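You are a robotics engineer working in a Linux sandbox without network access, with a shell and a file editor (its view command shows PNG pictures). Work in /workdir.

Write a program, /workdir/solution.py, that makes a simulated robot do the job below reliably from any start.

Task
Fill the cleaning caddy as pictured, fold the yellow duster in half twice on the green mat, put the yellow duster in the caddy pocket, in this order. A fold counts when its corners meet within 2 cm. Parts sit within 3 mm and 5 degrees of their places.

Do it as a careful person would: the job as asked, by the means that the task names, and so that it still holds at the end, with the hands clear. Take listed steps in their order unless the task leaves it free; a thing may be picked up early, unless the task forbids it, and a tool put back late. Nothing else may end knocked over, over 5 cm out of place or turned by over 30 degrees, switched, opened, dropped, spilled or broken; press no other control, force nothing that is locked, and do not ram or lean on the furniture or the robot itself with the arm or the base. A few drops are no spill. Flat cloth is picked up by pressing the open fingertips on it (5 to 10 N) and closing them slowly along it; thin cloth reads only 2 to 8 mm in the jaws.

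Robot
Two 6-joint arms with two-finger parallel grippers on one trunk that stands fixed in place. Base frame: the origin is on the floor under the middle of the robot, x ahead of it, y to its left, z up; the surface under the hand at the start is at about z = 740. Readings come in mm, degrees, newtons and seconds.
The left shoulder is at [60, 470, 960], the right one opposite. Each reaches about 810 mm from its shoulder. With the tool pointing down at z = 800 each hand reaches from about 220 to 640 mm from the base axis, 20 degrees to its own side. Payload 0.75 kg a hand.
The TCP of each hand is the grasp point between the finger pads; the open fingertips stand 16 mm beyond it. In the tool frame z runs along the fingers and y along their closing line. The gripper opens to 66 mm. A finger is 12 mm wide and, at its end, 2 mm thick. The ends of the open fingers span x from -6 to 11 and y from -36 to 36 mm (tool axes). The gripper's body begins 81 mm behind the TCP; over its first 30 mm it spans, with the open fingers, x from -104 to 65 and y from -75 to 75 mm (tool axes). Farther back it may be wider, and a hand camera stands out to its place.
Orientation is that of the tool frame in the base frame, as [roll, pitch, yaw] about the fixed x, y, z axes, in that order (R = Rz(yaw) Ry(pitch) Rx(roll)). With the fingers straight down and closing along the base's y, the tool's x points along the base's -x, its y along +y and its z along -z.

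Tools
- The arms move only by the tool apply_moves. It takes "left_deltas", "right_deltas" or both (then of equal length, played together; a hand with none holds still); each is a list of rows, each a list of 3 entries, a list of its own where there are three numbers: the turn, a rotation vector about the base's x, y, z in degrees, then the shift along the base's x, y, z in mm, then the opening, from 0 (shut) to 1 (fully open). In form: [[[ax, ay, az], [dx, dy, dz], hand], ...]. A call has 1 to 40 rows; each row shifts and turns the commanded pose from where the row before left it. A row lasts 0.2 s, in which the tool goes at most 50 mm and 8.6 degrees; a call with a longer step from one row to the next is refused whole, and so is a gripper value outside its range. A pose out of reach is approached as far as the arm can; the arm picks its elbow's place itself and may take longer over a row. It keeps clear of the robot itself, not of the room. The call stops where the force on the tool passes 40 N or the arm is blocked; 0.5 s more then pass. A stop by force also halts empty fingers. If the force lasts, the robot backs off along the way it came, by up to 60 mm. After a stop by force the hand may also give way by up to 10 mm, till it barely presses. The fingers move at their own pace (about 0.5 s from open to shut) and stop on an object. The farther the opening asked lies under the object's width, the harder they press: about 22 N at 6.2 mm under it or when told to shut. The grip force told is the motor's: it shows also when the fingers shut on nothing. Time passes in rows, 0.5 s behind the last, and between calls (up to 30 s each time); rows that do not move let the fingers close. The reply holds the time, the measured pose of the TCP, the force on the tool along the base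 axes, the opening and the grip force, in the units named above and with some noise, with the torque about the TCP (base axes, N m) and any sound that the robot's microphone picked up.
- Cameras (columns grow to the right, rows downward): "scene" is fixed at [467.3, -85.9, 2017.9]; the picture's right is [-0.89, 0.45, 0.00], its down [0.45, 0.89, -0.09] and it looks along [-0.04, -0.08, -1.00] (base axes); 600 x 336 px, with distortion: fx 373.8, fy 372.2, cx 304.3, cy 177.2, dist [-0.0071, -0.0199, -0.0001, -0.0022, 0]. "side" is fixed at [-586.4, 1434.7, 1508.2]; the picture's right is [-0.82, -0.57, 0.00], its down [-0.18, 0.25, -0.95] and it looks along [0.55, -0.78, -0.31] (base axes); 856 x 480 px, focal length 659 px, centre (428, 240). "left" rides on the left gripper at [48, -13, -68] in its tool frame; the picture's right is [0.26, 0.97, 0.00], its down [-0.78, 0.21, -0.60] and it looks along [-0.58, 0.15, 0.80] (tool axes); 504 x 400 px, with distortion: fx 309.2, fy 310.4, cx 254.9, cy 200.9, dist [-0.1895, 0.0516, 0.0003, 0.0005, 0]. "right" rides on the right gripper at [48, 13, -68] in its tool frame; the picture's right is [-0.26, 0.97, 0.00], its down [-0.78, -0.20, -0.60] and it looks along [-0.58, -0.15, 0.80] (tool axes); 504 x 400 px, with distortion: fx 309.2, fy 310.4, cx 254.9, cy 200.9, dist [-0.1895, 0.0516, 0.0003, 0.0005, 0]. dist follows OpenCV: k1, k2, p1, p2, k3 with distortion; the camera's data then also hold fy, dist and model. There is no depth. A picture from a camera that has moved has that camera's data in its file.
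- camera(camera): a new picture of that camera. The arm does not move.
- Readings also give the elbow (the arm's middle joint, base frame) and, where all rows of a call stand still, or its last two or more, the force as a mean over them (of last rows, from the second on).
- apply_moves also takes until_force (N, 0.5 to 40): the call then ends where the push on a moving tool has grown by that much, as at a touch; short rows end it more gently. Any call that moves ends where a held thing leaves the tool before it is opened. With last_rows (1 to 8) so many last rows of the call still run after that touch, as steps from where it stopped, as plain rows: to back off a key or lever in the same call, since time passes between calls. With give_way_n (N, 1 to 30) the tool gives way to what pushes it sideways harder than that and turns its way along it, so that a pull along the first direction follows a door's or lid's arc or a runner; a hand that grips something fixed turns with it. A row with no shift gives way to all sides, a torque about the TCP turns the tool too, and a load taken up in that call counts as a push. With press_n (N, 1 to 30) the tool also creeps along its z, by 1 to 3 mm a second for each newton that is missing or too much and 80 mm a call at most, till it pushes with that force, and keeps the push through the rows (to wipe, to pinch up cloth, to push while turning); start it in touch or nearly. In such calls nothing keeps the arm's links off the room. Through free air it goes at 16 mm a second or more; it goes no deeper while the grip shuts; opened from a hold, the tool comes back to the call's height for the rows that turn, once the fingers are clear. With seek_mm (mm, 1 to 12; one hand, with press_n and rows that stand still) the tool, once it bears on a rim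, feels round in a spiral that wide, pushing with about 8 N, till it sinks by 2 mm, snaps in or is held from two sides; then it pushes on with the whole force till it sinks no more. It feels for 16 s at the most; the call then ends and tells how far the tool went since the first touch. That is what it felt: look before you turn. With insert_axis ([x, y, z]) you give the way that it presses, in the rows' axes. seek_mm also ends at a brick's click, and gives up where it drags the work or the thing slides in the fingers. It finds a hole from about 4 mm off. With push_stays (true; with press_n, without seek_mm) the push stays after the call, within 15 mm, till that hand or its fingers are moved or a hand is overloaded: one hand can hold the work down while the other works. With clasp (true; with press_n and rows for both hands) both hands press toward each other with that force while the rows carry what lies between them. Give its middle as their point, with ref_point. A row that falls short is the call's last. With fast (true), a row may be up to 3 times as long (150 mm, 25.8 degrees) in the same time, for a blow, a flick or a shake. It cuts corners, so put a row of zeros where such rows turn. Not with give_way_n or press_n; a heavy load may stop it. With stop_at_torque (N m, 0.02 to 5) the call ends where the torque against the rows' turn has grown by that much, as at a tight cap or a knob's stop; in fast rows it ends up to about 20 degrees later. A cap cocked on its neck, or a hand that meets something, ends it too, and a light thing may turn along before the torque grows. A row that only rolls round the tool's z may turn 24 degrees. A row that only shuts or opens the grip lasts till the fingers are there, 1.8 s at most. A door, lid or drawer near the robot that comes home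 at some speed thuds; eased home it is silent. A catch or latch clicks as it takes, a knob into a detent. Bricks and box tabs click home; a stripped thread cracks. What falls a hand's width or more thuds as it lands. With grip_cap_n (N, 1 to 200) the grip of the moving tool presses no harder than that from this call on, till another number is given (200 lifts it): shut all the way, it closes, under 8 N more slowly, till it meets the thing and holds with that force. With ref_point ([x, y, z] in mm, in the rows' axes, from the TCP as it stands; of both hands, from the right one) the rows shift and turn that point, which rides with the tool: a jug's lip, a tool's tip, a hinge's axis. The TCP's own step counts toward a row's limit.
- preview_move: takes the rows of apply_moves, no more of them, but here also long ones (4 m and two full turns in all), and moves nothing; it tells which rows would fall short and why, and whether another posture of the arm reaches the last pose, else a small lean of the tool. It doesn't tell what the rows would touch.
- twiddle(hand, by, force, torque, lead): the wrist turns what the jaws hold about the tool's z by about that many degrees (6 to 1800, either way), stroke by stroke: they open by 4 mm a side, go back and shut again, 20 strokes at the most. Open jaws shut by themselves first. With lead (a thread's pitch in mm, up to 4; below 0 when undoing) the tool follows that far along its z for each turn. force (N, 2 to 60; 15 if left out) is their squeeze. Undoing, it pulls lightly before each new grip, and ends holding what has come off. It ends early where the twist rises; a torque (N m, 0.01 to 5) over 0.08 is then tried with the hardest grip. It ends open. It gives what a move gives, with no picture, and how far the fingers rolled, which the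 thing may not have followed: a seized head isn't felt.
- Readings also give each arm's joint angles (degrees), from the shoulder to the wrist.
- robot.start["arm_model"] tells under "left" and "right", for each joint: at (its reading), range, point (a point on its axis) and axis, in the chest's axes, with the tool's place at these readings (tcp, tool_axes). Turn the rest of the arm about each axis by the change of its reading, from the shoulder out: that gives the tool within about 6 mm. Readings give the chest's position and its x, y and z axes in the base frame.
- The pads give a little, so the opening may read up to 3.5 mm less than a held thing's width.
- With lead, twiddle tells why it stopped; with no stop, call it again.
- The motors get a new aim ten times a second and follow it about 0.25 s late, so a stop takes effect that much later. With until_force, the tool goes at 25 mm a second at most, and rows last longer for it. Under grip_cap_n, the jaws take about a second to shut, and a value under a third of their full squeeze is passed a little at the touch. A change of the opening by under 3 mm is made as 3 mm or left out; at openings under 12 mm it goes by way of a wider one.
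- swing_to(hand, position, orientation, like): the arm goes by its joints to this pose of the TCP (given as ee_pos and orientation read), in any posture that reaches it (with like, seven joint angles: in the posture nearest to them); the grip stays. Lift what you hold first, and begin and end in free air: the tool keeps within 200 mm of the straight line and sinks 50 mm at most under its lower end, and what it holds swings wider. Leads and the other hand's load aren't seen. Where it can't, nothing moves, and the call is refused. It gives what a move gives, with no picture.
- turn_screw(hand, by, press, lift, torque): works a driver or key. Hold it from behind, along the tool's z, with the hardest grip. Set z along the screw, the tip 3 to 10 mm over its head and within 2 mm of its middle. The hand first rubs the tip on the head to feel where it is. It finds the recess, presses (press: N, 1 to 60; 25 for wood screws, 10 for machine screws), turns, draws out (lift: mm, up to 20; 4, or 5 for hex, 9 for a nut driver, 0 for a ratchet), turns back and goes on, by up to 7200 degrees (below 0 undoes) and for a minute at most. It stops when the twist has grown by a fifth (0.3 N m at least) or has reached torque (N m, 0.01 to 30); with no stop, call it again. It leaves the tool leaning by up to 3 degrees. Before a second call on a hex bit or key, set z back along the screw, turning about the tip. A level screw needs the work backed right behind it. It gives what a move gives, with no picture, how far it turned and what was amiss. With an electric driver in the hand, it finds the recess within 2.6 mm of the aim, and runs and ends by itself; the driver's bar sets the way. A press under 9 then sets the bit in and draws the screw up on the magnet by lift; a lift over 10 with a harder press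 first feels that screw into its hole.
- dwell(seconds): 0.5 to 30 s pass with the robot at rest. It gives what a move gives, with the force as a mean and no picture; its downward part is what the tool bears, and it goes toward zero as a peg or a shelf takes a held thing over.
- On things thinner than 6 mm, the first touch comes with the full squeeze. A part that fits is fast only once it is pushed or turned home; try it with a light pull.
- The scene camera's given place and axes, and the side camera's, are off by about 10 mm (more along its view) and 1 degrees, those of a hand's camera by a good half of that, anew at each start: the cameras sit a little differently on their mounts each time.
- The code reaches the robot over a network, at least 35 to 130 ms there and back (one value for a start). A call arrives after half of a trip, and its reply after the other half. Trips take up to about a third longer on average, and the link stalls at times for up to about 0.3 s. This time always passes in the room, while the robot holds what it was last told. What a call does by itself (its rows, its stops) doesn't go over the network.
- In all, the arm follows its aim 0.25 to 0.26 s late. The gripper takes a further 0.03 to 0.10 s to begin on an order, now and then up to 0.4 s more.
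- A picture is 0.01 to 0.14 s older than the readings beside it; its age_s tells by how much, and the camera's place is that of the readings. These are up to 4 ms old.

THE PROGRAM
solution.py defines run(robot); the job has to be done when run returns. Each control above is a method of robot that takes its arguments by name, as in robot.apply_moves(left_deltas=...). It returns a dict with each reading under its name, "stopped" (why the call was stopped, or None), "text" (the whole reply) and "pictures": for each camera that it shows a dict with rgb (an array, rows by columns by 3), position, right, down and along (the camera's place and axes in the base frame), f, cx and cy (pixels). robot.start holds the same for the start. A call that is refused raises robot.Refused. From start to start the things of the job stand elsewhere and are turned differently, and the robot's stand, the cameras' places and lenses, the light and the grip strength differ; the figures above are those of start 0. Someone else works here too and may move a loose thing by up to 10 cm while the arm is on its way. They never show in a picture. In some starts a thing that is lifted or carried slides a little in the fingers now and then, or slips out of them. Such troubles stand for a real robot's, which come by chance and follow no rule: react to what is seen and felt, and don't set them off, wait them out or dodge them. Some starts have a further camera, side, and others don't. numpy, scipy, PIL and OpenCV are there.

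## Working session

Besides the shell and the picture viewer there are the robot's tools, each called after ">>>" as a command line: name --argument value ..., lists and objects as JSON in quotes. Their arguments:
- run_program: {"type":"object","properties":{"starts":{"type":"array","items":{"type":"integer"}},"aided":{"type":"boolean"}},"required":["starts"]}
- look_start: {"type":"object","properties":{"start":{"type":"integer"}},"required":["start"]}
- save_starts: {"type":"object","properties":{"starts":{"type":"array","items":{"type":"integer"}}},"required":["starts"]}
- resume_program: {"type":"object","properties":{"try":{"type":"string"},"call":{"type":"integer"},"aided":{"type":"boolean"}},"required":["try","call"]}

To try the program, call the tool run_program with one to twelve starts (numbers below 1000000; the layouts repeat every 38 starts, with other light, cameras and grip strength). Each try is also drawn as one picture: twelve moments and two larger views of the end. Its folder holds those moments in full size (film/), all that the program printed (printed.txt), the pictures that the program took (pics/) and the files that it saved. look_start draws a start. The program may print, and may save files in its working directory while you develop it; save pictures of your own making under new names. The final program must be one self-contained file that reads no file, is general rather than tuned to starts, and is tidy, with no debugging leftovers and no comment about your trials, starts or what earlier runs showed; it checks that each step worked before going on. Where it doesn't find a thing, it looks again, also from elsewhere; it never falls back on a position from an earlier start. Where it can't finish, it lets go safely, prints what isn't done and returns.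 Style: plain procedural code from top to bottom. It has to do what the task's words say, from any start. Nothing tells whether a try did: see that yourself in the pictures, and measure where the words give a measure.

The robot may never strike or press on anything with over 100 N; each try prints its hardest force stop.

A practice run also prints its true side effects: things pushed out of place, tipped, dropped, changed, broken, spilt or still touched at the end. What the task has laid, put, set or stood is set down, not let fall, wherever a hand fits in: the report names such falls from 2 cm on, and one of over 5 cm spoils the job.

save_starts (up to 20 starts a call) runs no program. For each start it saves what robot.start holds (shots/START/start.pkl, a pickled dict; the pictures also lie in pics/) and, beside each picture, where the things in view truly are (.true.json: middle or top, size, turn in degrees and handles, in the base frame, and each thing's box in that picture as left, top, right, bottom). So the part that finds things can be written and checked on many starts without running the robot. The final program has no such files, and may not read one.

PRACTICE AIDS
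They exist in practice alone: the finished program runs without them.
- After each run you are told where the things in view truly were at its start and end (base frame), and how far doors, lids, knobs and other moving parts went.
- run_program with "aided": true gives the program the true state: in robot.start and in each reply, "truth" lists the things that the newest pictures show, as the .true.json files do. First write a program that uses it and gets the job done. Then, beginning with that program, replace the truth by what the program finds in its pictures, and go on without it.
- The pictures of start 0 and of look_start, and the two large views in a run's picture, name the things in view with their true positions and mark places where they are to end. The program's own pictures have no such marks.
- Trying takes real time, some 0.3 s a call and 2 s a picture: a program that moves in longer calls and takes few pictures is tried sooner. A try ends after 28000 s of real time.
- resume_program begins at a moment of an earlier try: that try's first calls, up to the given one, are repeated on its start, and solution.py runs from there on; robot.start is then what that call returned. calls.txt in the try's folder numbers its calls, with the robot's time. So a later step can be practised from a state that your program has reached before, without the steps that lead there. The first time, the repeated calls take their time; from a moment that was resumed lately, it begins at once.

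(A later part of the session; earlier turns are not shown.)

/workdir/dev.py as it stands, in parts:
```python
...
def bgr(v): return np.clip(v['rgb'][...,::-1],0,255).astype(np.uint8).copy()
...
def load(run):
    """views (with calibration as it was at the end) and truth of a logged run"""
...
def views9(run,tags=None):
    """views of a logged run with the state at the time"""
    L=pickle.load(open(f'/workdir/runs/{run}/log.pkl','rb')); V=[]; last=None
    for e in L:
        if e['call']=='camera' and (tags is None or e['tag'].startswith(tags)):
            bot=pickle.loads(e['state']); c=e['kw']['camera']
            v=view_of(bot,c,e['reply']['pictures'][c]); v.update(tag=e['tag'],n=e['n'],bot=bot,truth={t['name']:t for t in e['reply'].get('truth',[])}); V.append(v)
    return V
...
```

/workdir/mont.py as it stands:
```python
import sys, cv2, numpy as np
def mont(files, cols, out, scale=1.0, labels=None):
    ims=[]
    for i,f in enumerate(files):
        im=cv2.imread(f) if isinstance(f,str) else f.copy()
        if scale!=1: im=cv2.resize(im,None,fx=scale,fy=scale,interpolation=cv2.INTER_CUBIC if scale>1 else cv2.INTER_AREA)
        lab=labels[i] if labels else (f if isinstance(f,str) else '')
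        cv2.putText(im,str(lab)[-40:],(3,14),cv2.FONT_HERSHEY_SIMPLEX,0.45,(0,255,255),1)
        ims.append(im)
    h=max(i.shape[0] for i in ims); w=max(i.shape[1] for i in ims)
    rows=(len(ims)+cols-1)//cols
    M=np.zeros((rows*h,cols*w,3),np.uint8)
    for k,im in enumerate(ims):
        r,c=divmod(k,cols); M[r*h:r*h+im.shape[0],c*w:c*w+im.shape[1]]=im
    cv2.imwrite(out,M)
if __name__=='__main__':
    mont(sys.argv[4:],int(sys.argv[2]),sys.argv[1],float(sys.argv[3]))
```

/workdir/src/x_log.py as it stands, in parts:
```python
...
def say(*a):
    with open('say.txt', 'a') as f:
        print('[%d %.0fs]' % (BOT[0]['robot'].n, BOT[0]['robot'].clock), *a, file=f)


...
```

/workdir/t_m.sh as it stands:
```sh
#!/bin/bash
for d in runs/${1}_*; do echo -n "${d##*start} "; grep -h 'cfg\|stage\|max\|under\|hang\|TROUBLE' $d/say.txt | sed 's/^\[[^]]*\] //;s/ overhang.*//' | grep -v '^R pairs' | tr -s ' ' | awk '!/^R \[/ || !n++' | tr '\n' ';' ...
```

```bash
cd /workdir; cat > t_gap.py <<'E'
import glob,re,sys
rows=[]
for d in sorted(glob.glob('runs/0[56]*_start*')):
    try: lines=[re.sub(r'^\[[^]]*\] ','',l.strip()) for l in open(d+'/say.txt')]
    except: continue
    g=None; cur=None; n=0
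    for l in lines:
        m=re.match(r'gaps ([\d.]+)$',l) or re.match(r'stage (?:end )?g([\d.]+)',l)
        if m: g=float(m.group(1))
        if l.startswith('under'):
            n+=1; cur=dict(run=d[5:],n=n,g=g,under=float(l.split()[1]),after=l.split()[-1],hang='',R3=''); rows.append(cur)
        if l.startswith('hang') and cur: cur['hang']=l[5:]
        if l.startswith('R3') and cur: cur['R3']=l.split()[-1] if 'max' in l else ''
import collections
for r in sorted(rows,key=lambda r:(r['run'][:3]>='066',r['g'] or 0)):
    print(r['run'],r['n'],r['g'],r['after'],'MISS' if r['under']<.15 else '',r['hang'],r['R3'])
E
python3 t_gap.py | tr -s ' ' | cut -c1-70
```

```text
060_start155 1 2.6 2.] MISS 
058_start2 1 2.9 35.] MISS 
053_start162 1 3.2 82.] 
050_start22 2 3.4 2.] 
062_start11 1 3.4 93.] MISS [15. 30. 20. 19.] 3.4 13
062_start16 2 3.4 96.] MISS 
050_start9 2 3.5 85.] MISS 48
058_start154 1 3.5 32.] MISS 
058_start7 1 3.5 82.] [ -4. 24. -11. 3.] 3.5 14
059_start154 1 3.5 89.] MISS 
061_start9 1 3.5 59.] MISS 
050_start1 2 3.6 76.] MISS 22
050_start19 1 3.6 86.] 
053_start168 1 3.6 76.] MISS 18
058_start170 1 3.6 25.] MISS 
065_start1025 1 3.6 3.4 3.4 
065_start1028 1 3.6 3.6 MISS 
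056_start7 1 3.7 79.] MISS 22
057_start22 1 3.7 83.] 
063_start1020 1 3.7 0.00 MISS 
057_start9 1 3.8 89.] 
058_start162 1 3.8 53.] MISS 
059_start9 1 3.8 85.] MISS 
052_start168 1 3.9 73.] 
056_start1 1 3.9 73.] MISS 17
059_start170 1 3.9 59.] MISS 
062_start170 1 3.9 72.] [-2. 9. 1. 1.] 3.9 14
050_start175 1 4.0 78.] MISS 19
051_start154 1 4.0 76.] 29
053_start19 1 4.0 78.] 
056_start155 1 4.0 80.] MISS 23
056_start170 1 4.0 83.] MISS 14
056_start175 1 4.0 85.] MISS 18
058_start175 1 4.0 74.] [ 4. 32. 6. 5.] 3.6 22
065_start1033 1 4.0 4.0 4.0 
050_start1 1 4.2 81.] 
050_start162 1 4.2 74.] 
050_start9 1 4.2 79.] 
051_start0 1 4.2 73.] MISS 15
058_start1 1 4.2 72.] MISS 
061_start170 1 4.2 79.] [-15. 12. 1. -8.] 4.1 50
061_start19 1 4.2 99.] MISS [ 9. 44. 36. 26.] 3.8 15
062_start9 1 4.2 115.] [ 4. 38. 35. 26.] 3.8 17
065_start1031 1 4.2 4.2 3.8 
052_start22 1 4.3 75.] MISS 20
062_start3 1 4.3 99.] [16. 41. 32. 25.] 4.1 12
062_start5 2 4.3 74.] MISS 
063_start1012 1 4.3 0.67 4.1 
050_start162 2 4.4 77.] MISS 47
051_start162 1 4.4 75.] MISS 23
053_start154 1 4.4 75.] MISS 20
053_start7 1 4.4 80.] 
056_start154 1 4.4 74.] MISS 24
058_start154 2 4.4 93.] [ 5. 12. 7. 20.] 4.4 34
058_start170 2 4.4 77.] [11. 36. 40. 4.] 4.2 66
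059_start162 1 4.4 82.] [ 5. 20. 12. 10.] 4.2 15
061_start2 1 4.4 53.] [-16. 4. -12. -15.] 4.2 35
062_start2 1 4.4 85.] [-3. 18. 11. 10.] 4.2 16
063_start1021 1 4.4 0.39 4.2 
064_start2 1 4.4 4.4 [18. 33. 20. 17.] 4.2 18
050_start168 1 4.5 74.] MISS 23
052_start168 2 4.5 72.] 
053_start170 1 4.5 77.] MISS 15
057_start1 1 4.5 71.] 
058_start9 2 4.5 73.] [-19. -8. -9. -11.] 4.2 9
062_start22 1 4.5 86.] [11. 49. 11. 12.] 4.3 52
051_start175 1 4.6 87.] MISS 20
051_start19 1 4.6 74.] MISS 24
052_start0 1 4.6 78.] MISS 19
052_start155 1 4.6 78.] MISS 17
052_start19 1 4.6 72.] MISS 26
053_start155 1 4.6 82.] 
056_start22 1 4.6 77.] MISS 25
058_start19 1 4.6 68.] [-5. 10. 5. 0.] 4.3 16
058_start22 2 4.6 76.] [-8. 7. 3. -3.] 4.5 17
060_start19 1 4.7 3.] MISS 
050_start22 1 4.8 77.] 
050_start7 1 4.8 74.] MISS 23
051_start170 1 4.8 78.] MISS 25
051_start22 1 4.8 76.] MISS 21
051_start9 1 4.8 74.] MISS 21
052_start170 1 4.8 75.] MISS 24
053_start1 1 4.8 73.] MISS 21
053_start9 1 4.8 74.] MISS 20
056_start9 1 4.8 75.] MISS 24
057_start170 2 4.8 83.] 
058_start1 2 4.8 82.] [ 8. 11. 6. 12.] 4.5 23
058_start162 2 4.8 98.] [-2. 53. 29. 21.] 4.6 35
058_start9 1 4.8 70.] MISS 
059_start154 2 4.8 87.] [18. 38. 13. 10.] 4.6 25
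060_start7 1 4.8 74.] [ 5. 22. 10. 6.] 4.6 14
061_start162 1 4.8 81.] [10. 22. 15. 12.] 4.6 15
065_start1026 1 4.8 4.5 MISS 
065_start1032 2 4.8 4.8 4.7 
065_start1057 2 4.8 4.8 4.6 
050_start0 1 4.9 76.] 
053_start0 1 4.9 74.] MISS 22
050_start155 1 5.0 92.] MISS 15
050_start170 1 5.0 75.] MISS 19
051_start168 1 5.0 77.] MISS 20
053_start175 1 5.0 85.] MISS 15
053_start22 1 5.0 77.] MISS 21
057_start162 1 5.0 72.] 11
057_start3 2 5.0 99.] 121
061_start22 1 5.0 75.] [-5. 12. 3. 5.] 4.5 14
062_start16 3 5.0 86.] MISS [-4. 23. 30. -1.] 3.9 14
065_start1028 2 5.0 4.6 4.6 
051_start7 1 5.1 77.] MISS 24
052_start7 1 5.1 75.] MISS 19
057_start154 1 5.1 81.] 
058_start22 1 5.1 63.] MISS 
059_start2 1 5.1 88.] [-1. 25. 17. 14.] 4.6 16
059_start9 2 5.1 88.] [-4. 10. 1. 0.] 4.8 16
052_start162 1 5.2 72.] MISS 28
059_start7 1 5.3 68.] [-12. 15. 5. 2.] 4.4 15
064_start7 1 5.3 5.1 [ 5. 32. 26. 12.] 5.1 20
065_start1027 1 5.3 3.6 3.6 
063_start1015 1 5.4 0.45 4.7 
050_start154 1 5.5 74.] MISS 18
058_start168 1 5.6 78.] MISS 
059_start1 1 5.6 75.] [-10. 24. 21. -0.] 3.6 17
050_start0 2 5.7 80.] MISS 16
051_start1 2 5.9 74.] MISS 29
058_start155 1 5.9 81.] MISS [-7. 26. 28. 11.] 3.6 16
060_start155 2 5.9 82.] MISS 
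060_start9 1 6.1 70.] [-8. 10. -5. -7.] 3.5 20
062_start0 1 6.1 101.] [ 3. 42. 39. 28.] 4.6 13
058_start168 2 6.2 74.] MISS [ 1. 33. 17. 1.] 4.5 15
062_start168 3 6.2 85.] MISS 
057_start175 2 6.3 81.] 
057_start7 1 6.4 64.] 97
059_start22 1 6.4 107.] [15. 45. 42. 34.] 4.3 10
062_start168 2 6.4 82.] MISS 
064_start154 1 6.4 6.2 [ 1. 15. 9. 6.] 6.2 22
062_start5 1 6.5 74.] MISS 
063_start1016 1 6.5 0.22 4.4 
051_start155 1 6.6 80.] MISS 24
060_start154 2 6.6 76.] [-5. 17. 6. 2.] 4.6 43
061_start154 1 6.6 92.] MISS [ 8. 22. 22. 19.] 6.4 12
057_start3 1 6.7 92.] 
059_start168 1 6.7 79.] MISS 
061_start1 1 6.7 67.] [ 2. 35. 4. -1.] 4.2 18
063_start1018 1 6.7 0.49 4.3 
064_start168 1 6.7 6.4 [-23. -8. -11. -10.] 6.2 22
057_start170 1 6.8 65.] 
059_start170 2 6.8 72.] [ 5. 31. 9. -1.] 4.6 21
060_start170 1 6.8 65.] MISS 
063_start1023 1 6.8 0.48 4.3 
065_start1042 1 6.8 5.8 3.7 
052_start175 1 6.9 75.] MISS 20
057_start175 1 6.9 88.] 
060_start175 1 6.9 3.] MISS 
064_start175 1 6.9 6.3 [-1. 4. -1. 0.] 6.3 14
051_start1 1 7.0 74.] 
056_start162 1 7.0 76.] MISS 16
060_start168 1 7.0 81.] MISS [-24. 3. -8. -10.] 3.4 28
060_start2 1 7.0 75.] [-34. 16. 3. -19.] 3.5 28
064_start9 1 7.0 6.7 [-4. 6. 2. 1.] 6.7 18
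060_start162 1 7.2 56.] MISS 
063_start1014 1 7.2 0.00 MISS 
059_start168 2 7.3 99.] [ 1. 35. 25. 27.] 4.5 42
062_start175 1 7.3 64.] [-17. 21. -11. -7.] 6.9 17
052_start9 2 7.4 1.] 
064_start19 1 7.4 7.0 [ 2. 21. 17. 15.] 7.0 16
065_start1024 1 7.4 4.2 4.2 
065_start1030 1 7.5 7.5 7.5 
060_start19 2 7.6 84.] MISS 
061_start168 1 7.6 59.] MISS 
062_start16 1 7.6 82.] MISS 
062_start168 1 7.6 62.] MISS 
064_start162 1 7.6 7.6 [-1. 19. 14. 9.] 7.4 16
065_start1026 2 7.6 7.1 7.1 
060_start162 2 7.8 72.] [ 0. 38. 19. 0.] 6.0 29
060_start22 2 7.8 79.] [10. 31. 21. 6.] 7.5 56
056_start19 1 7.9 83.] MISS 22
057_start2 1 7.9 58.] 
062_start162 1 8.0 83.] [-143. 23. 5. -14.] 7.4 63
063_start1013 1 8.0 0.12 MISS 6.1 
063_start1022 1 8.0 0.05 MISS 6.2 
065_start1029 1 8.0 7.6 7.6 
065_start1057 1 8.0 7.6 MISS 
063_start1020 2 8.1 0.03 MISS 7.9 
064_start1 1 8.1 7.6 [ 1. 18. 17. 12.] 7.3 21
065_start1032 1 8.1 7.9 MISS 
061_start175 1 8.2 85.] [-135. 27. 16. 4.] 7.9 34
063_start1014 2 8.2 0.60 8.0 
060_start22 1 8.3 46.] MISS 
063_start1017 1 8.4 0.81 8.2 
064_start170 1 8.4 8.2 MISS [-128. 26. 16. -8.] 3.9 81
060_start154 1 8.6 34.] MISS 
061_start7 1 8.6 70.] [-6. 21. 6. 4.] 8.4 12
052_start1 1 8.7 2.] 
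060_start170 2 8.7 77.] [-8. 25. 22. 4.] 6.8 50
052_start154 2 8.8 1.] 
064_start22 1 8.8 8.3 [-4. 20. 8. 5.] 8.2 18
052_start9 1 9.0 1.] 
056_start3 1 9.4 83.] MISS 19
052_start154 1 9.5 73.] 
064_start155 1 9.6 8.6 [ 1. 16. 16. 11.] 7.3 9
061_start155 1 10.6 92.] MISS [12. 35. 30. 23.] 10.2 12
057_start155 1 10.9 95.] 37
057_start19 1 11.0 92.] 12
068_start1032 1 3.0 3.3 [-4. 27. 26. 13.] 3.3 22
067_start170 1 3.6 3.5 [-8. 6. -3. -7.] 3.4 19
066_start1026 1 3.8 3.6 [13. 36. 21. 20.] 3.6 14
068_start1028 1 4.0 4.3 [ 2. 23. 9. 6.] 4.3 9
068_start154 1 4.0 4.2 [16. 37. 31. 27.] 4.2 13
068_start170 1 4.0 3.7 [ 2. 20. 9. 10.] 3.6 14
066_start1030 1 4.1 3.7 [-3. 9. 1. 4.] 3.7 9
067_start1020 1 4.2 4.2 [ 3. 15. 3. -4.] 4.0 14
066_start162 1 4.8 4.2 [ 6. 35. 24. 21.] 4.2 13
067_start1028 1 5.0 4.3 MISS 
068_start1013 1 5.0 4.9 [-9. 13. 8. 0.] 4.9 9
067_start1032 1 5.2 4.7 [-126. 32. 17. 9.] 4.7 28
067_start1026 1 5.7 5.6 [-12. 26. 14. 11.] 5.0 19
068_start1029 1 6.0 6.0 [-15. 10. 3. -6.] 5.0 12
068_start168 1 6.0 3.4 [-131. 46. 35. 31.] 3.1 42
067_start9 1 6.1 3.8 MISS 
067_start154 1 6.2 5.3 [-10. 6. -0. -3.] 5.1 14
067_start1057 1 6.7 3.4 MISS 
066_start154 1 6.8 6.6 [-12. 19. 4. 2.] 6.4 13
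066_start1028 1 6.9 7.3 MISS 
066_start170 1 7.0 6.9 [-3. 3. -1. 2.] 6.9 14
067_start1029 1 7.2 7.1 MISS 
066_start1032 1 7.5 4.6 [-8. -0. -1. -0.] 4.6 16
067_start1030 1 7.5 4.1 MISS 
066_start1013 1 8.0 7.6 [13. 30. 23. 17.] 7.6 11
068_start1026 1 8.0 8.4 MISS 
068_start1030 1 8.0 7.1 [-7. 22. 8. 3.] 3.7 18
068_start1057 1 8.0 7.8 MISS 
067_start168 1 8.1 7.6 [-159. 36. 20. -150.] 8.1 26
067_start1013 1 8.4 8.4 [-2. 15. 6. 0.] 8.4 9
068_start1020 1 9.0 8.4 [-17. 20. 8. -15.] 8.4 14
068_start9 1 9.0 8.3 MISS 
```

```bash
cd /workdir; python3 - <<'E'
import pickle,numpy as np
for s in (9,1026,1057,168):
    L=pickle.load(open(f'runs/068_start{s}/log.pkl','rb'))
    print('==',s); last=None
    for i,e in enumerate(L):
        if e['tag']!='yellow duster 3': continue
        T=e['reply'].get('truth') if isinstance(e.get('reply'),dict) else None
        du=[t for t in T or [] if 'duster' in t['name']]
        if du and du[0].get('own_corners')!=last:
            last=du[0]['own_corners']; print(i,e['call'],np.array(last).astype(int).tolist(),np.round(e['reply'].get('right_ee_pos',[0])),e['reply'].get('right_opening'))
E
ls runs/068_start9/pics | tail; cat t_st.py | head -30
```

```text
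== 9
36 apply_moves [[303, -80, 743], [300, -82, 749], [293, -83, 746], [301, -88, 744]] [ 332. -149.  804.] 59.8
42 apply_moves [[297, -82, 743], [294, -85, 750], [287, -86, 746], [295, -90, 744]] [ 336. -151.  759.] 42.9
44 apply_moves [[296, -84, 743], [295, -89, 762], [287, -92, 745], [295, -95, 744]] [ 342. -149.  759.] 25.6
45 swing_to [[296, -84, 743], [295, -89, 763], [287, -92, 744], [296, -96, 744]] [ 342. -149.  759.] 25.3
46 apply_moves [[302, -88, 743], [300, -88, 766], [295, -94, 743], [304, -98, 743]] [ 347. -150.  758.] 14.7
47 swing_to [[302, -89, 743], [299, -89, 766], [295, -95, 743], [305, -99, 743]] [ 346. -150.  758.] 12.2
48 apply_moves [[312, -88, 743], [306, -96, 750], [306, -95, 743], [315, -98, 743]] [ 356. -151.  757.] 9.0
50 apply_moves [[310, -78, 743], [337, -93, 819], [337, -93, 808], [344, -96, 801]] [ 383. -139.  827.] 8.3
52 apply_moves [[311, -77, 743], [319, -100, 755], [318, -106, 743], [325, -108, 744]] [ 369. -148.  762.] 8.3
53 apply_moves [[296, -75, 743], [298, -95, 747], [295, -98, 743], [301, -104, 743]] [ 363. -148.  769.] 58.2
54 apply_moves [[293, -76, 743], [293, -89, 746], [287, -89, 743], [294, -101, 743]] [ 354. -151.  830.] 59.2
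== 1026
32 apply_moves [[277, -80, 744], [275, -89, 751], [267, -89, 751], [275, -97, 747]] [ 308. -150.  800.] 59.9
37 apply_moves [[269, -82, 743], [265, -92, 751], [259, -92, 751], [266, -98, 747]] [ 306. -150.  759.] 44.0
38 swing_to [[269, -81, 743], [265, -92, 752], [259, -92, 751], [266, -98, 747]] [ 306. -150.  759.] 41.0
39 apply_moves [[273, -87, 745], [271, -97, 752], [267, -100, 749], [277, -108, 748]] [ 318. -145.  759.] 27.2
41 apply_moves [[280, -96, 745], [276, -104, 764], [275, -109, 749], [291, -118, 753]] [ 325. -143.  759.] 14.3
42 swing_to [[280, -96, 745], [276, -104, 765], [275, -109, 748], [291, -118, 752]] [ 324. -143.  759.] 13.7
43 apply_moves [[287, -98, 746], [284, -106, 760], [286, -112, 750], [301, -120, 753]] [ 333. -143.  758.] 8.4
45 apply_moves [[281, -82, 745], [311, -95, 837], [312, -101, 827], [327, -109, 827]] [ 357. -133.  830.] 8.4
46 camera [[281, -82, 745], [311, -95, 837], [312, -101, 827], [327, -109, 828]] [0] None
47 apply_moves [[281, -81, 745], [295, -102, 769], [296, -107, 759], [311, -115, 761]] [ 343. -138.  766.] 8.3
48 apply_moves [[267, -82, 745], [268, -108, 751], [266, -113, 743], [279, -122, 749]] [ 335. -139.  770.] 58.5
49 apply_moves [[266, -82, 745], [264, -101, 746], [261, -105, 743], [272, -119, 747]] [ 331. -142.  836.] 58.9
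== 1057
36 apply_moves [[305, -79, 743], [303, -84, 749], [295, -84, 746], [301, -86, 744]] [ 334. -141.  803.] 59.9
39 apply_moves [[300, -79, 743], [297, -85, 750], [290, -85, 746], [295, -86, 744]] [ 335. -140.  760.] 44.1
40 swing_to [[299, -80, 743], [296, -85, 750], [289, -85, 746], [294, -86, 744]] [ 335. -140.  760.] 43.3
41 apply_moves [[298, -87, 743], [290, -90, 752], [287, -89, 746], [293, -90, 744]] [ 334. -138.  760.] 26.8
42 swing_to [[298, -87, 743], [290, -89, 752], [287, -88, 746], [293, -90, 744]] [ 334. -138.  760.] 26.8
43 apply_moves [[308, -93, 743], [301, -90, 760], [298, -91, 746], [304, -93, 744]] [ 347. -132.  761.] 14.6
44 swing_to [[308, -93, 743], [301, -90, 761], [298, -91, 746], [304, -92, 744]] [ 346. -133.  761.] 13.9
45 apply_moves [[317, -93, 743], [309, -91, 760], [307, -93, 747], [314, -94, 745]] [ 355. -131.  760.] 8.2
47 apply_moves [[315, -85, 743], [331, -99, 824], [328, -104, 802], [334, -100, 800]] [ 383. -126.  830.] 7.8
48 camera [[315, -85, 743], [331, -99, 825], [328, -105, 802], [334, -100, 800]] [0] None
49 apply_moves [[315, -85, 743], [317, -93, 768], [313, -105, 751], [320, -107, 752]] [ 366. -130.  767.] 8.0
50 apply_moves [[298, -86, 743], [297, -97, 752], [292, -101, 747], [299, -107, 746]] [ 358. -131.  772.] 59.1
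51 apply_moves [[297, -86, 743], [294, -96, 749], [290, -99, 744], [296, -105, 743]] [ 355. -134.  837.] 59.5
== 168
31 apply_moves [[351, -90, 743], [347, -92, 749], [339, -93, 746], [346, -98, 744]] [ 379. -156.  803.] 59.9
34 apply_moves [[346, -91, 743], [341, -94, 749], [334, -94, 746], [340, -98, 744]] [ 380. -156.  760.] 42.3
35 swing_to [[345, -90, 743], [340, -94, 750], [333, -94, 746], [340, -98, 744]] [ 380. -156.  760.] 41.2
36 apply_moves [[345, -90, 743], [342, -97, 758], [335, -99, 743], [342, -103, 743]] [ 387. -152.  760.] 26.9
37 swing_to [[345, -90, 743], [342, -97, 759], [335, -99, 743], [342, -103, 743]] [ 387. -152.  760.] 26.0
38 apply_moves [[353, -90, 743], [349, -94, 765], [343, -97, 743], [350, -100, 743]] [ 392. -150.  760.] 13.2
39 swing_to [[355, -90, 743], [349, -95, 765], [345, -97, 743], [352, -99, 743]] [ 392. -150.  760.] 12.3
40 apply_moves [[371, -85, 743], [364, -92, 768], [361, -92, 743], [368, -93, 744]] [ 404. -147.  760.] 6.2
42 apply_moves [[390, -84, 819], [389, -85, 843], [383, -90, 833], [390, -89, 829]] [ 427. -139.  831.] 3.4
44 apply_moves [[676, -396, 926], [680, -406, 949], [675, -403, 950], [672, -402, 938]] [ 655. -452.  920.] 3.4
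45 apply_moves [[714, -465, 766], [765, -526, 952], [766, -521, 942], [756, -521, 938]] [ 723. -560.  923.] 3.1
46 camera [[733, -458, 775], [765, -526, 952], [766, -521, 941], [755, -520, 937]] [0] None
47 apply_moves [[755, -430, 747], [761, -432, 810], [768, -430, 805], [749, -432, 774]] [ 717. -467.  792.] 3.1
48 apply_moves [[755, -430, 747], [763, -418, 748], [759, -418, 749], [725, -436, 748]] [ 716. -456.  792.] 59.6
035_left.json
035_left.png
049_scene.json
049_scene.png
053_scene.json
053_scene.png
065_right.json
065_right.png
068_right.json
068_right.png
from dev import *
import re
rows=[]
for s in sys.argv[2:]:
    d=f'runs/{sys.argv[1]}_start{s}'
    V=[v for v in views9(d[5:],'yellow duster 3') if v['camera']=='right'][:5]
    ims=[]
    for v in V:
        im=bgr(v); im=np.clip(im*1.3,0,255).astype(np.uint8); du=v['bot']['duster']
        dots(im,project(v,np.c_[du['outline'][::8,:2],np.full(len(du['outline'][::8]),742.)]),(0,0,255),r=1.2)
        im=cv2.resize(im[20:300,130:480],(350,280)); cv2.putText(im,'%s g%.0f'%(s,v['gap']),(5,270),0,.7,(255,255,255),2); ims.append(im)
    rows.append(np.hstack(ims+[0*ims[0]]*(5-len(ims))))
cv2.imwrite('/tmp/v.png',np.vstack(rows))
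```

```bash
cd /workdir; for d in runs/05[89]_* runs/06[02]_*; do if [ $(grep -c 'under' $d/say.txt) -ge 2 ]; then echo -n "${d##*/} "; grep -h 'max\|under\|hang' $d/say.txt | sed 's/^\[[^]]*\] //;s/ overhang.*//' | grep -v '^R pairs' | tr -s ' ' | tr '\n' ';' | cut -c1-330; echo; fi; done | grep -v '^$'
```

```text
058_start1 R [ 5 11 6] [-6 1 -4] z749 max 12;under 0.00 [ 1. 82. 80. 72.];R [-3 0 -3] [-46 -23 -20] z746 max 46;under 0.47 [78. 81. 76. 82.];hang [ 8. 11. 6. 12.] 4.5;R3 [-12 -7 -10] [-19 -12 -8] z756 max 23;
058_start154 R [ 8 14 7] [-2 -3 -5] z749 max 14;under 0.00 [ 1. 74. 71. 32.];R [-10 7 1] [-57 -25 -20] z746 max 58;under 0.51 [80. 87. 82. 93.];hang [ 5. 12. 7. 20.] 4.4;R3 [-17 -2 -5] [-28 -2 0] z757 max 34;
058_start162 R [6 8 7] [-2 6 -3] z749 max 10;under 0.00 [ 1. 87. 81. 53.];R [-4 4 1] [-47 -19 -27] z750 max 47;under 0.27 [ 72. 127. 101. 98.];hang [-2. 53. 29. 21.] 4.6;R3 [-4 -4 1] [-35 -12 -26] z763 max 35;
058_start168 R [ 5 11 6] [-3 3 -3] z749 max 11;under 0.00 [ 1. 95. 83. 78.];R [ 7 10 -1] [-6 -5 -1] z752 max 14;under 0.13 [71. 95. 80. 74.];hang [ 1. 33. 17. 1.] 4.5;R3 [ 6 10 6] [ -8 -5 -11] z754 max 15;
058_start170 R [ 5 10 3] [-4 1 -2] z749 max 11;under 0.00 [ 1. 78. 64. 25.];R [-23 4 -8] [-66 -33 -13] z762 max 70;under 0.28 [ 83. 110. 112. 77.];hang [11. 36. 40. 4.] 4.2;R3 [-28 5 -11] [-60 -18 -9] z772 max 66;
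058_start22 R [ 3 11 4] [-5 2 1] z749 max 12;under 0.00 [ 1. 100. 88. 63.];R [2 6 1] [-23 -13 -9] z746 max 23;under 0.48 [69. 82. 79. 76.];hang [-8. 7. 3. -3.] 4.5;R3 [ 1 5 -2] [-16 -9 -8] z750 max 17;
058_start9 R [ 4 11 3] [-7 -3 -3] z749 max 12;under 0.00 [ 1. 80. 79. 70.];R [2 8 3] [-29 -26 -15] z744 max 30;under 0.38 [71. 83. 76. 73.];hang [-19. -8. -9. -11.] 4.2;R3 [2 5 2] [-5 -5 4] z750 max 9;
059_start154 R [10 14 9] [-9 -4 -8] z749 max 15;under 0.00 [ 1. 98. 95. 89.];R [17 16 7] [-29 -23 -25] z750 max 33;under 0.25 [ 94. 110. 90. 87.];hang [18. 38. 13. 10.] 4.6;R3 [12 14 5] [-22 -16 -15] z754 max 25;
059_start168 R [ 9 13 7] [-7 -1 -3] z749 max 13;under 0.00 [ 1. 96. 87. 79.];R [11 13 9] [-10 -9 -9] z751 max 16;under 0.16 [ 69. 109. 103. 99.];hang [ 1. 35. 25. 27.] 4.5;R3 [-10 1 2] [37 42 41] z748 max 42;
059_start170 R [ 7 10 2] [-4 1 -3] z749 max 11;under 0.00 [ 1. 81. 80. 59.];R [ 7 11 -3] [-25 -18 -12] z750 max 26;under 0.28 [ 80. 105. 83. 72.];hang [ 5. 31. 9. -1.] 4.6;R3 [ 8 11 1] [-17 -17 -18] z759 max 21;
059_start9 R [ 4 11 1] [-5 -1 -2] z749 max 11;under 0.00 [ 1. 101. 90. 85.];R [ 6 11 1] [-14 -13 -16] z751 max 18;under 0.27 [81. 97. 91. 88.];hang [-4. 10. 1. 0.] 4.8;R3 [ 9 14 10] [ -8 -8 -10] z753 max 16;
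060_start154 R [ 7 10 4] [-7 1 -4] z749 max 10;under 0.00 [ 1. 71. 67. 34.];R [-4 7 -2] [-45 -8 -6] z749 max 45;under 0.16 [83. 92. 83. 76.];hang [-5. 17. 6. 2.] 4.6;R3 [ 2 14 9] [-43 -13 -15] z759 max 43;
060_start155 R [6 9 3] [-5 -2 -2] z749 max 10;under 0.03 [ 1. 87. 77. 2.];R [ 8 22 20] [ -6 -13 -13] z747 max 26;under 0.00 [ -1. 106. 94. 82.];
060_start162 R [ 8 13 7] [-6 0 -4] z750 max 13;under 0.00 [ 1. 98. 91. 56.];R [11 13 8] [-33 -22 -23] z746 max 35;under 0.21 [ 68. 113. 95. 72.];hang [ 0. 38. 19. 0.] 6.0;R3 [18 22 24] [-14 -8 -15] z748 max 29;
060_start170 R [ 9 12 5] [-9 -5 -8] z749 max 13;under 0.00 [ 1. 91. 85. 65.];R [2 9 7] [-60 -19 -17] z751 max 60;under 0.24 [70. 96. 94. 77.];hang [-8. 25. 22. 4.] 6.8;R3 [-5 9 7] [-50 -17 -16] z760 max 50;
060_start19 R [ 5 11 1] [-10 -4 1] z749 max 13;under 0.01 [ 1. 86. 85. 3.];R [ 5 14 1] [-11 -17 2] z746 max 23;under 0.03 [77. 89. 86. 84.];
060_start22 R [ 7 11 4] [-6 -2 -3] z749 max 11;under 0.00 [ 1. 93. 78. 46.];R [-5 11 6] [-65 -37 -14] z760 max 66;under 0.38 [ 78. 104. 94. 79.];hang [10. 31. 21. 6.] 7.5;R3 [-10 12 11] [-55 -13 -10] z756 max 56;
062_start16 R [ 7 12 7] [-5 -3 -4] z749 max 13;under 0.00 [70. 93. 87. 82.];R [11 12 4] [ -7 -14 -13] z749 max 18;under 0.00 [ 78. 103. 101. 96.];R [13 3 -4] [-13 -20 -15] z759 max 24;under 0.04 [ 84. 116. 118. 86.];hang [-4. 23. 30. -1.] 3.9;R3 [ 5 1 -7] [ -3 -11 -6] z756 max 14;
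062_start168 R [ 6 11 8] [-1 5 -2] z749 max 12;under 0.00 [ 1. 111. 66. 62.];R [ 8 13 8] [-4 -4 -5] z749 max 14;under 0.02 [80. 91. 84. 82.];R [4 5 8] [ 1 0 -3] z749 max 10;under 0.00 [82. 90. 81. 85.];
062_start5 R [ 7 11 4] [-7 0 -2] z749 max 11;under 0.03 [68. 79. 75. 74.];R [ 6 5 -6] [-15 -4 0] z746 max 20;R [ 8 8 -3] [-23 -6 -7] z746 max 24;under 0.00 [72. 86. 74. 74.];
```

```bash
cd /workdir; python3 - <<'E'
from dev import *
rows=[]
for s in (9,1026,1057,168,1020,1013,154,1028):
    V=[v for v in views9(f'068_start{s}','yellow duster 3') if v['camera']=='right'][:2]
    ims=[]
    for v in V:
        im=bgr(v); im=np.clip(im*1.3,0,255).astype(np.uint8)
        im=cv2.resize(im[0:340,90:490],(400,340)); cv2.putText(im,'%s g%.0f'%(s,v['gap']),(5,330),0,.7,(255,255,255),2); ims.append(im)
    rows.append(np.hstack(ims))
cv2.imwrite('/tmp/v.png',np.hstack([np.vstack(rows[:4]),np.vstack(rows[4:])]))
E
```

```text
(no output)
```

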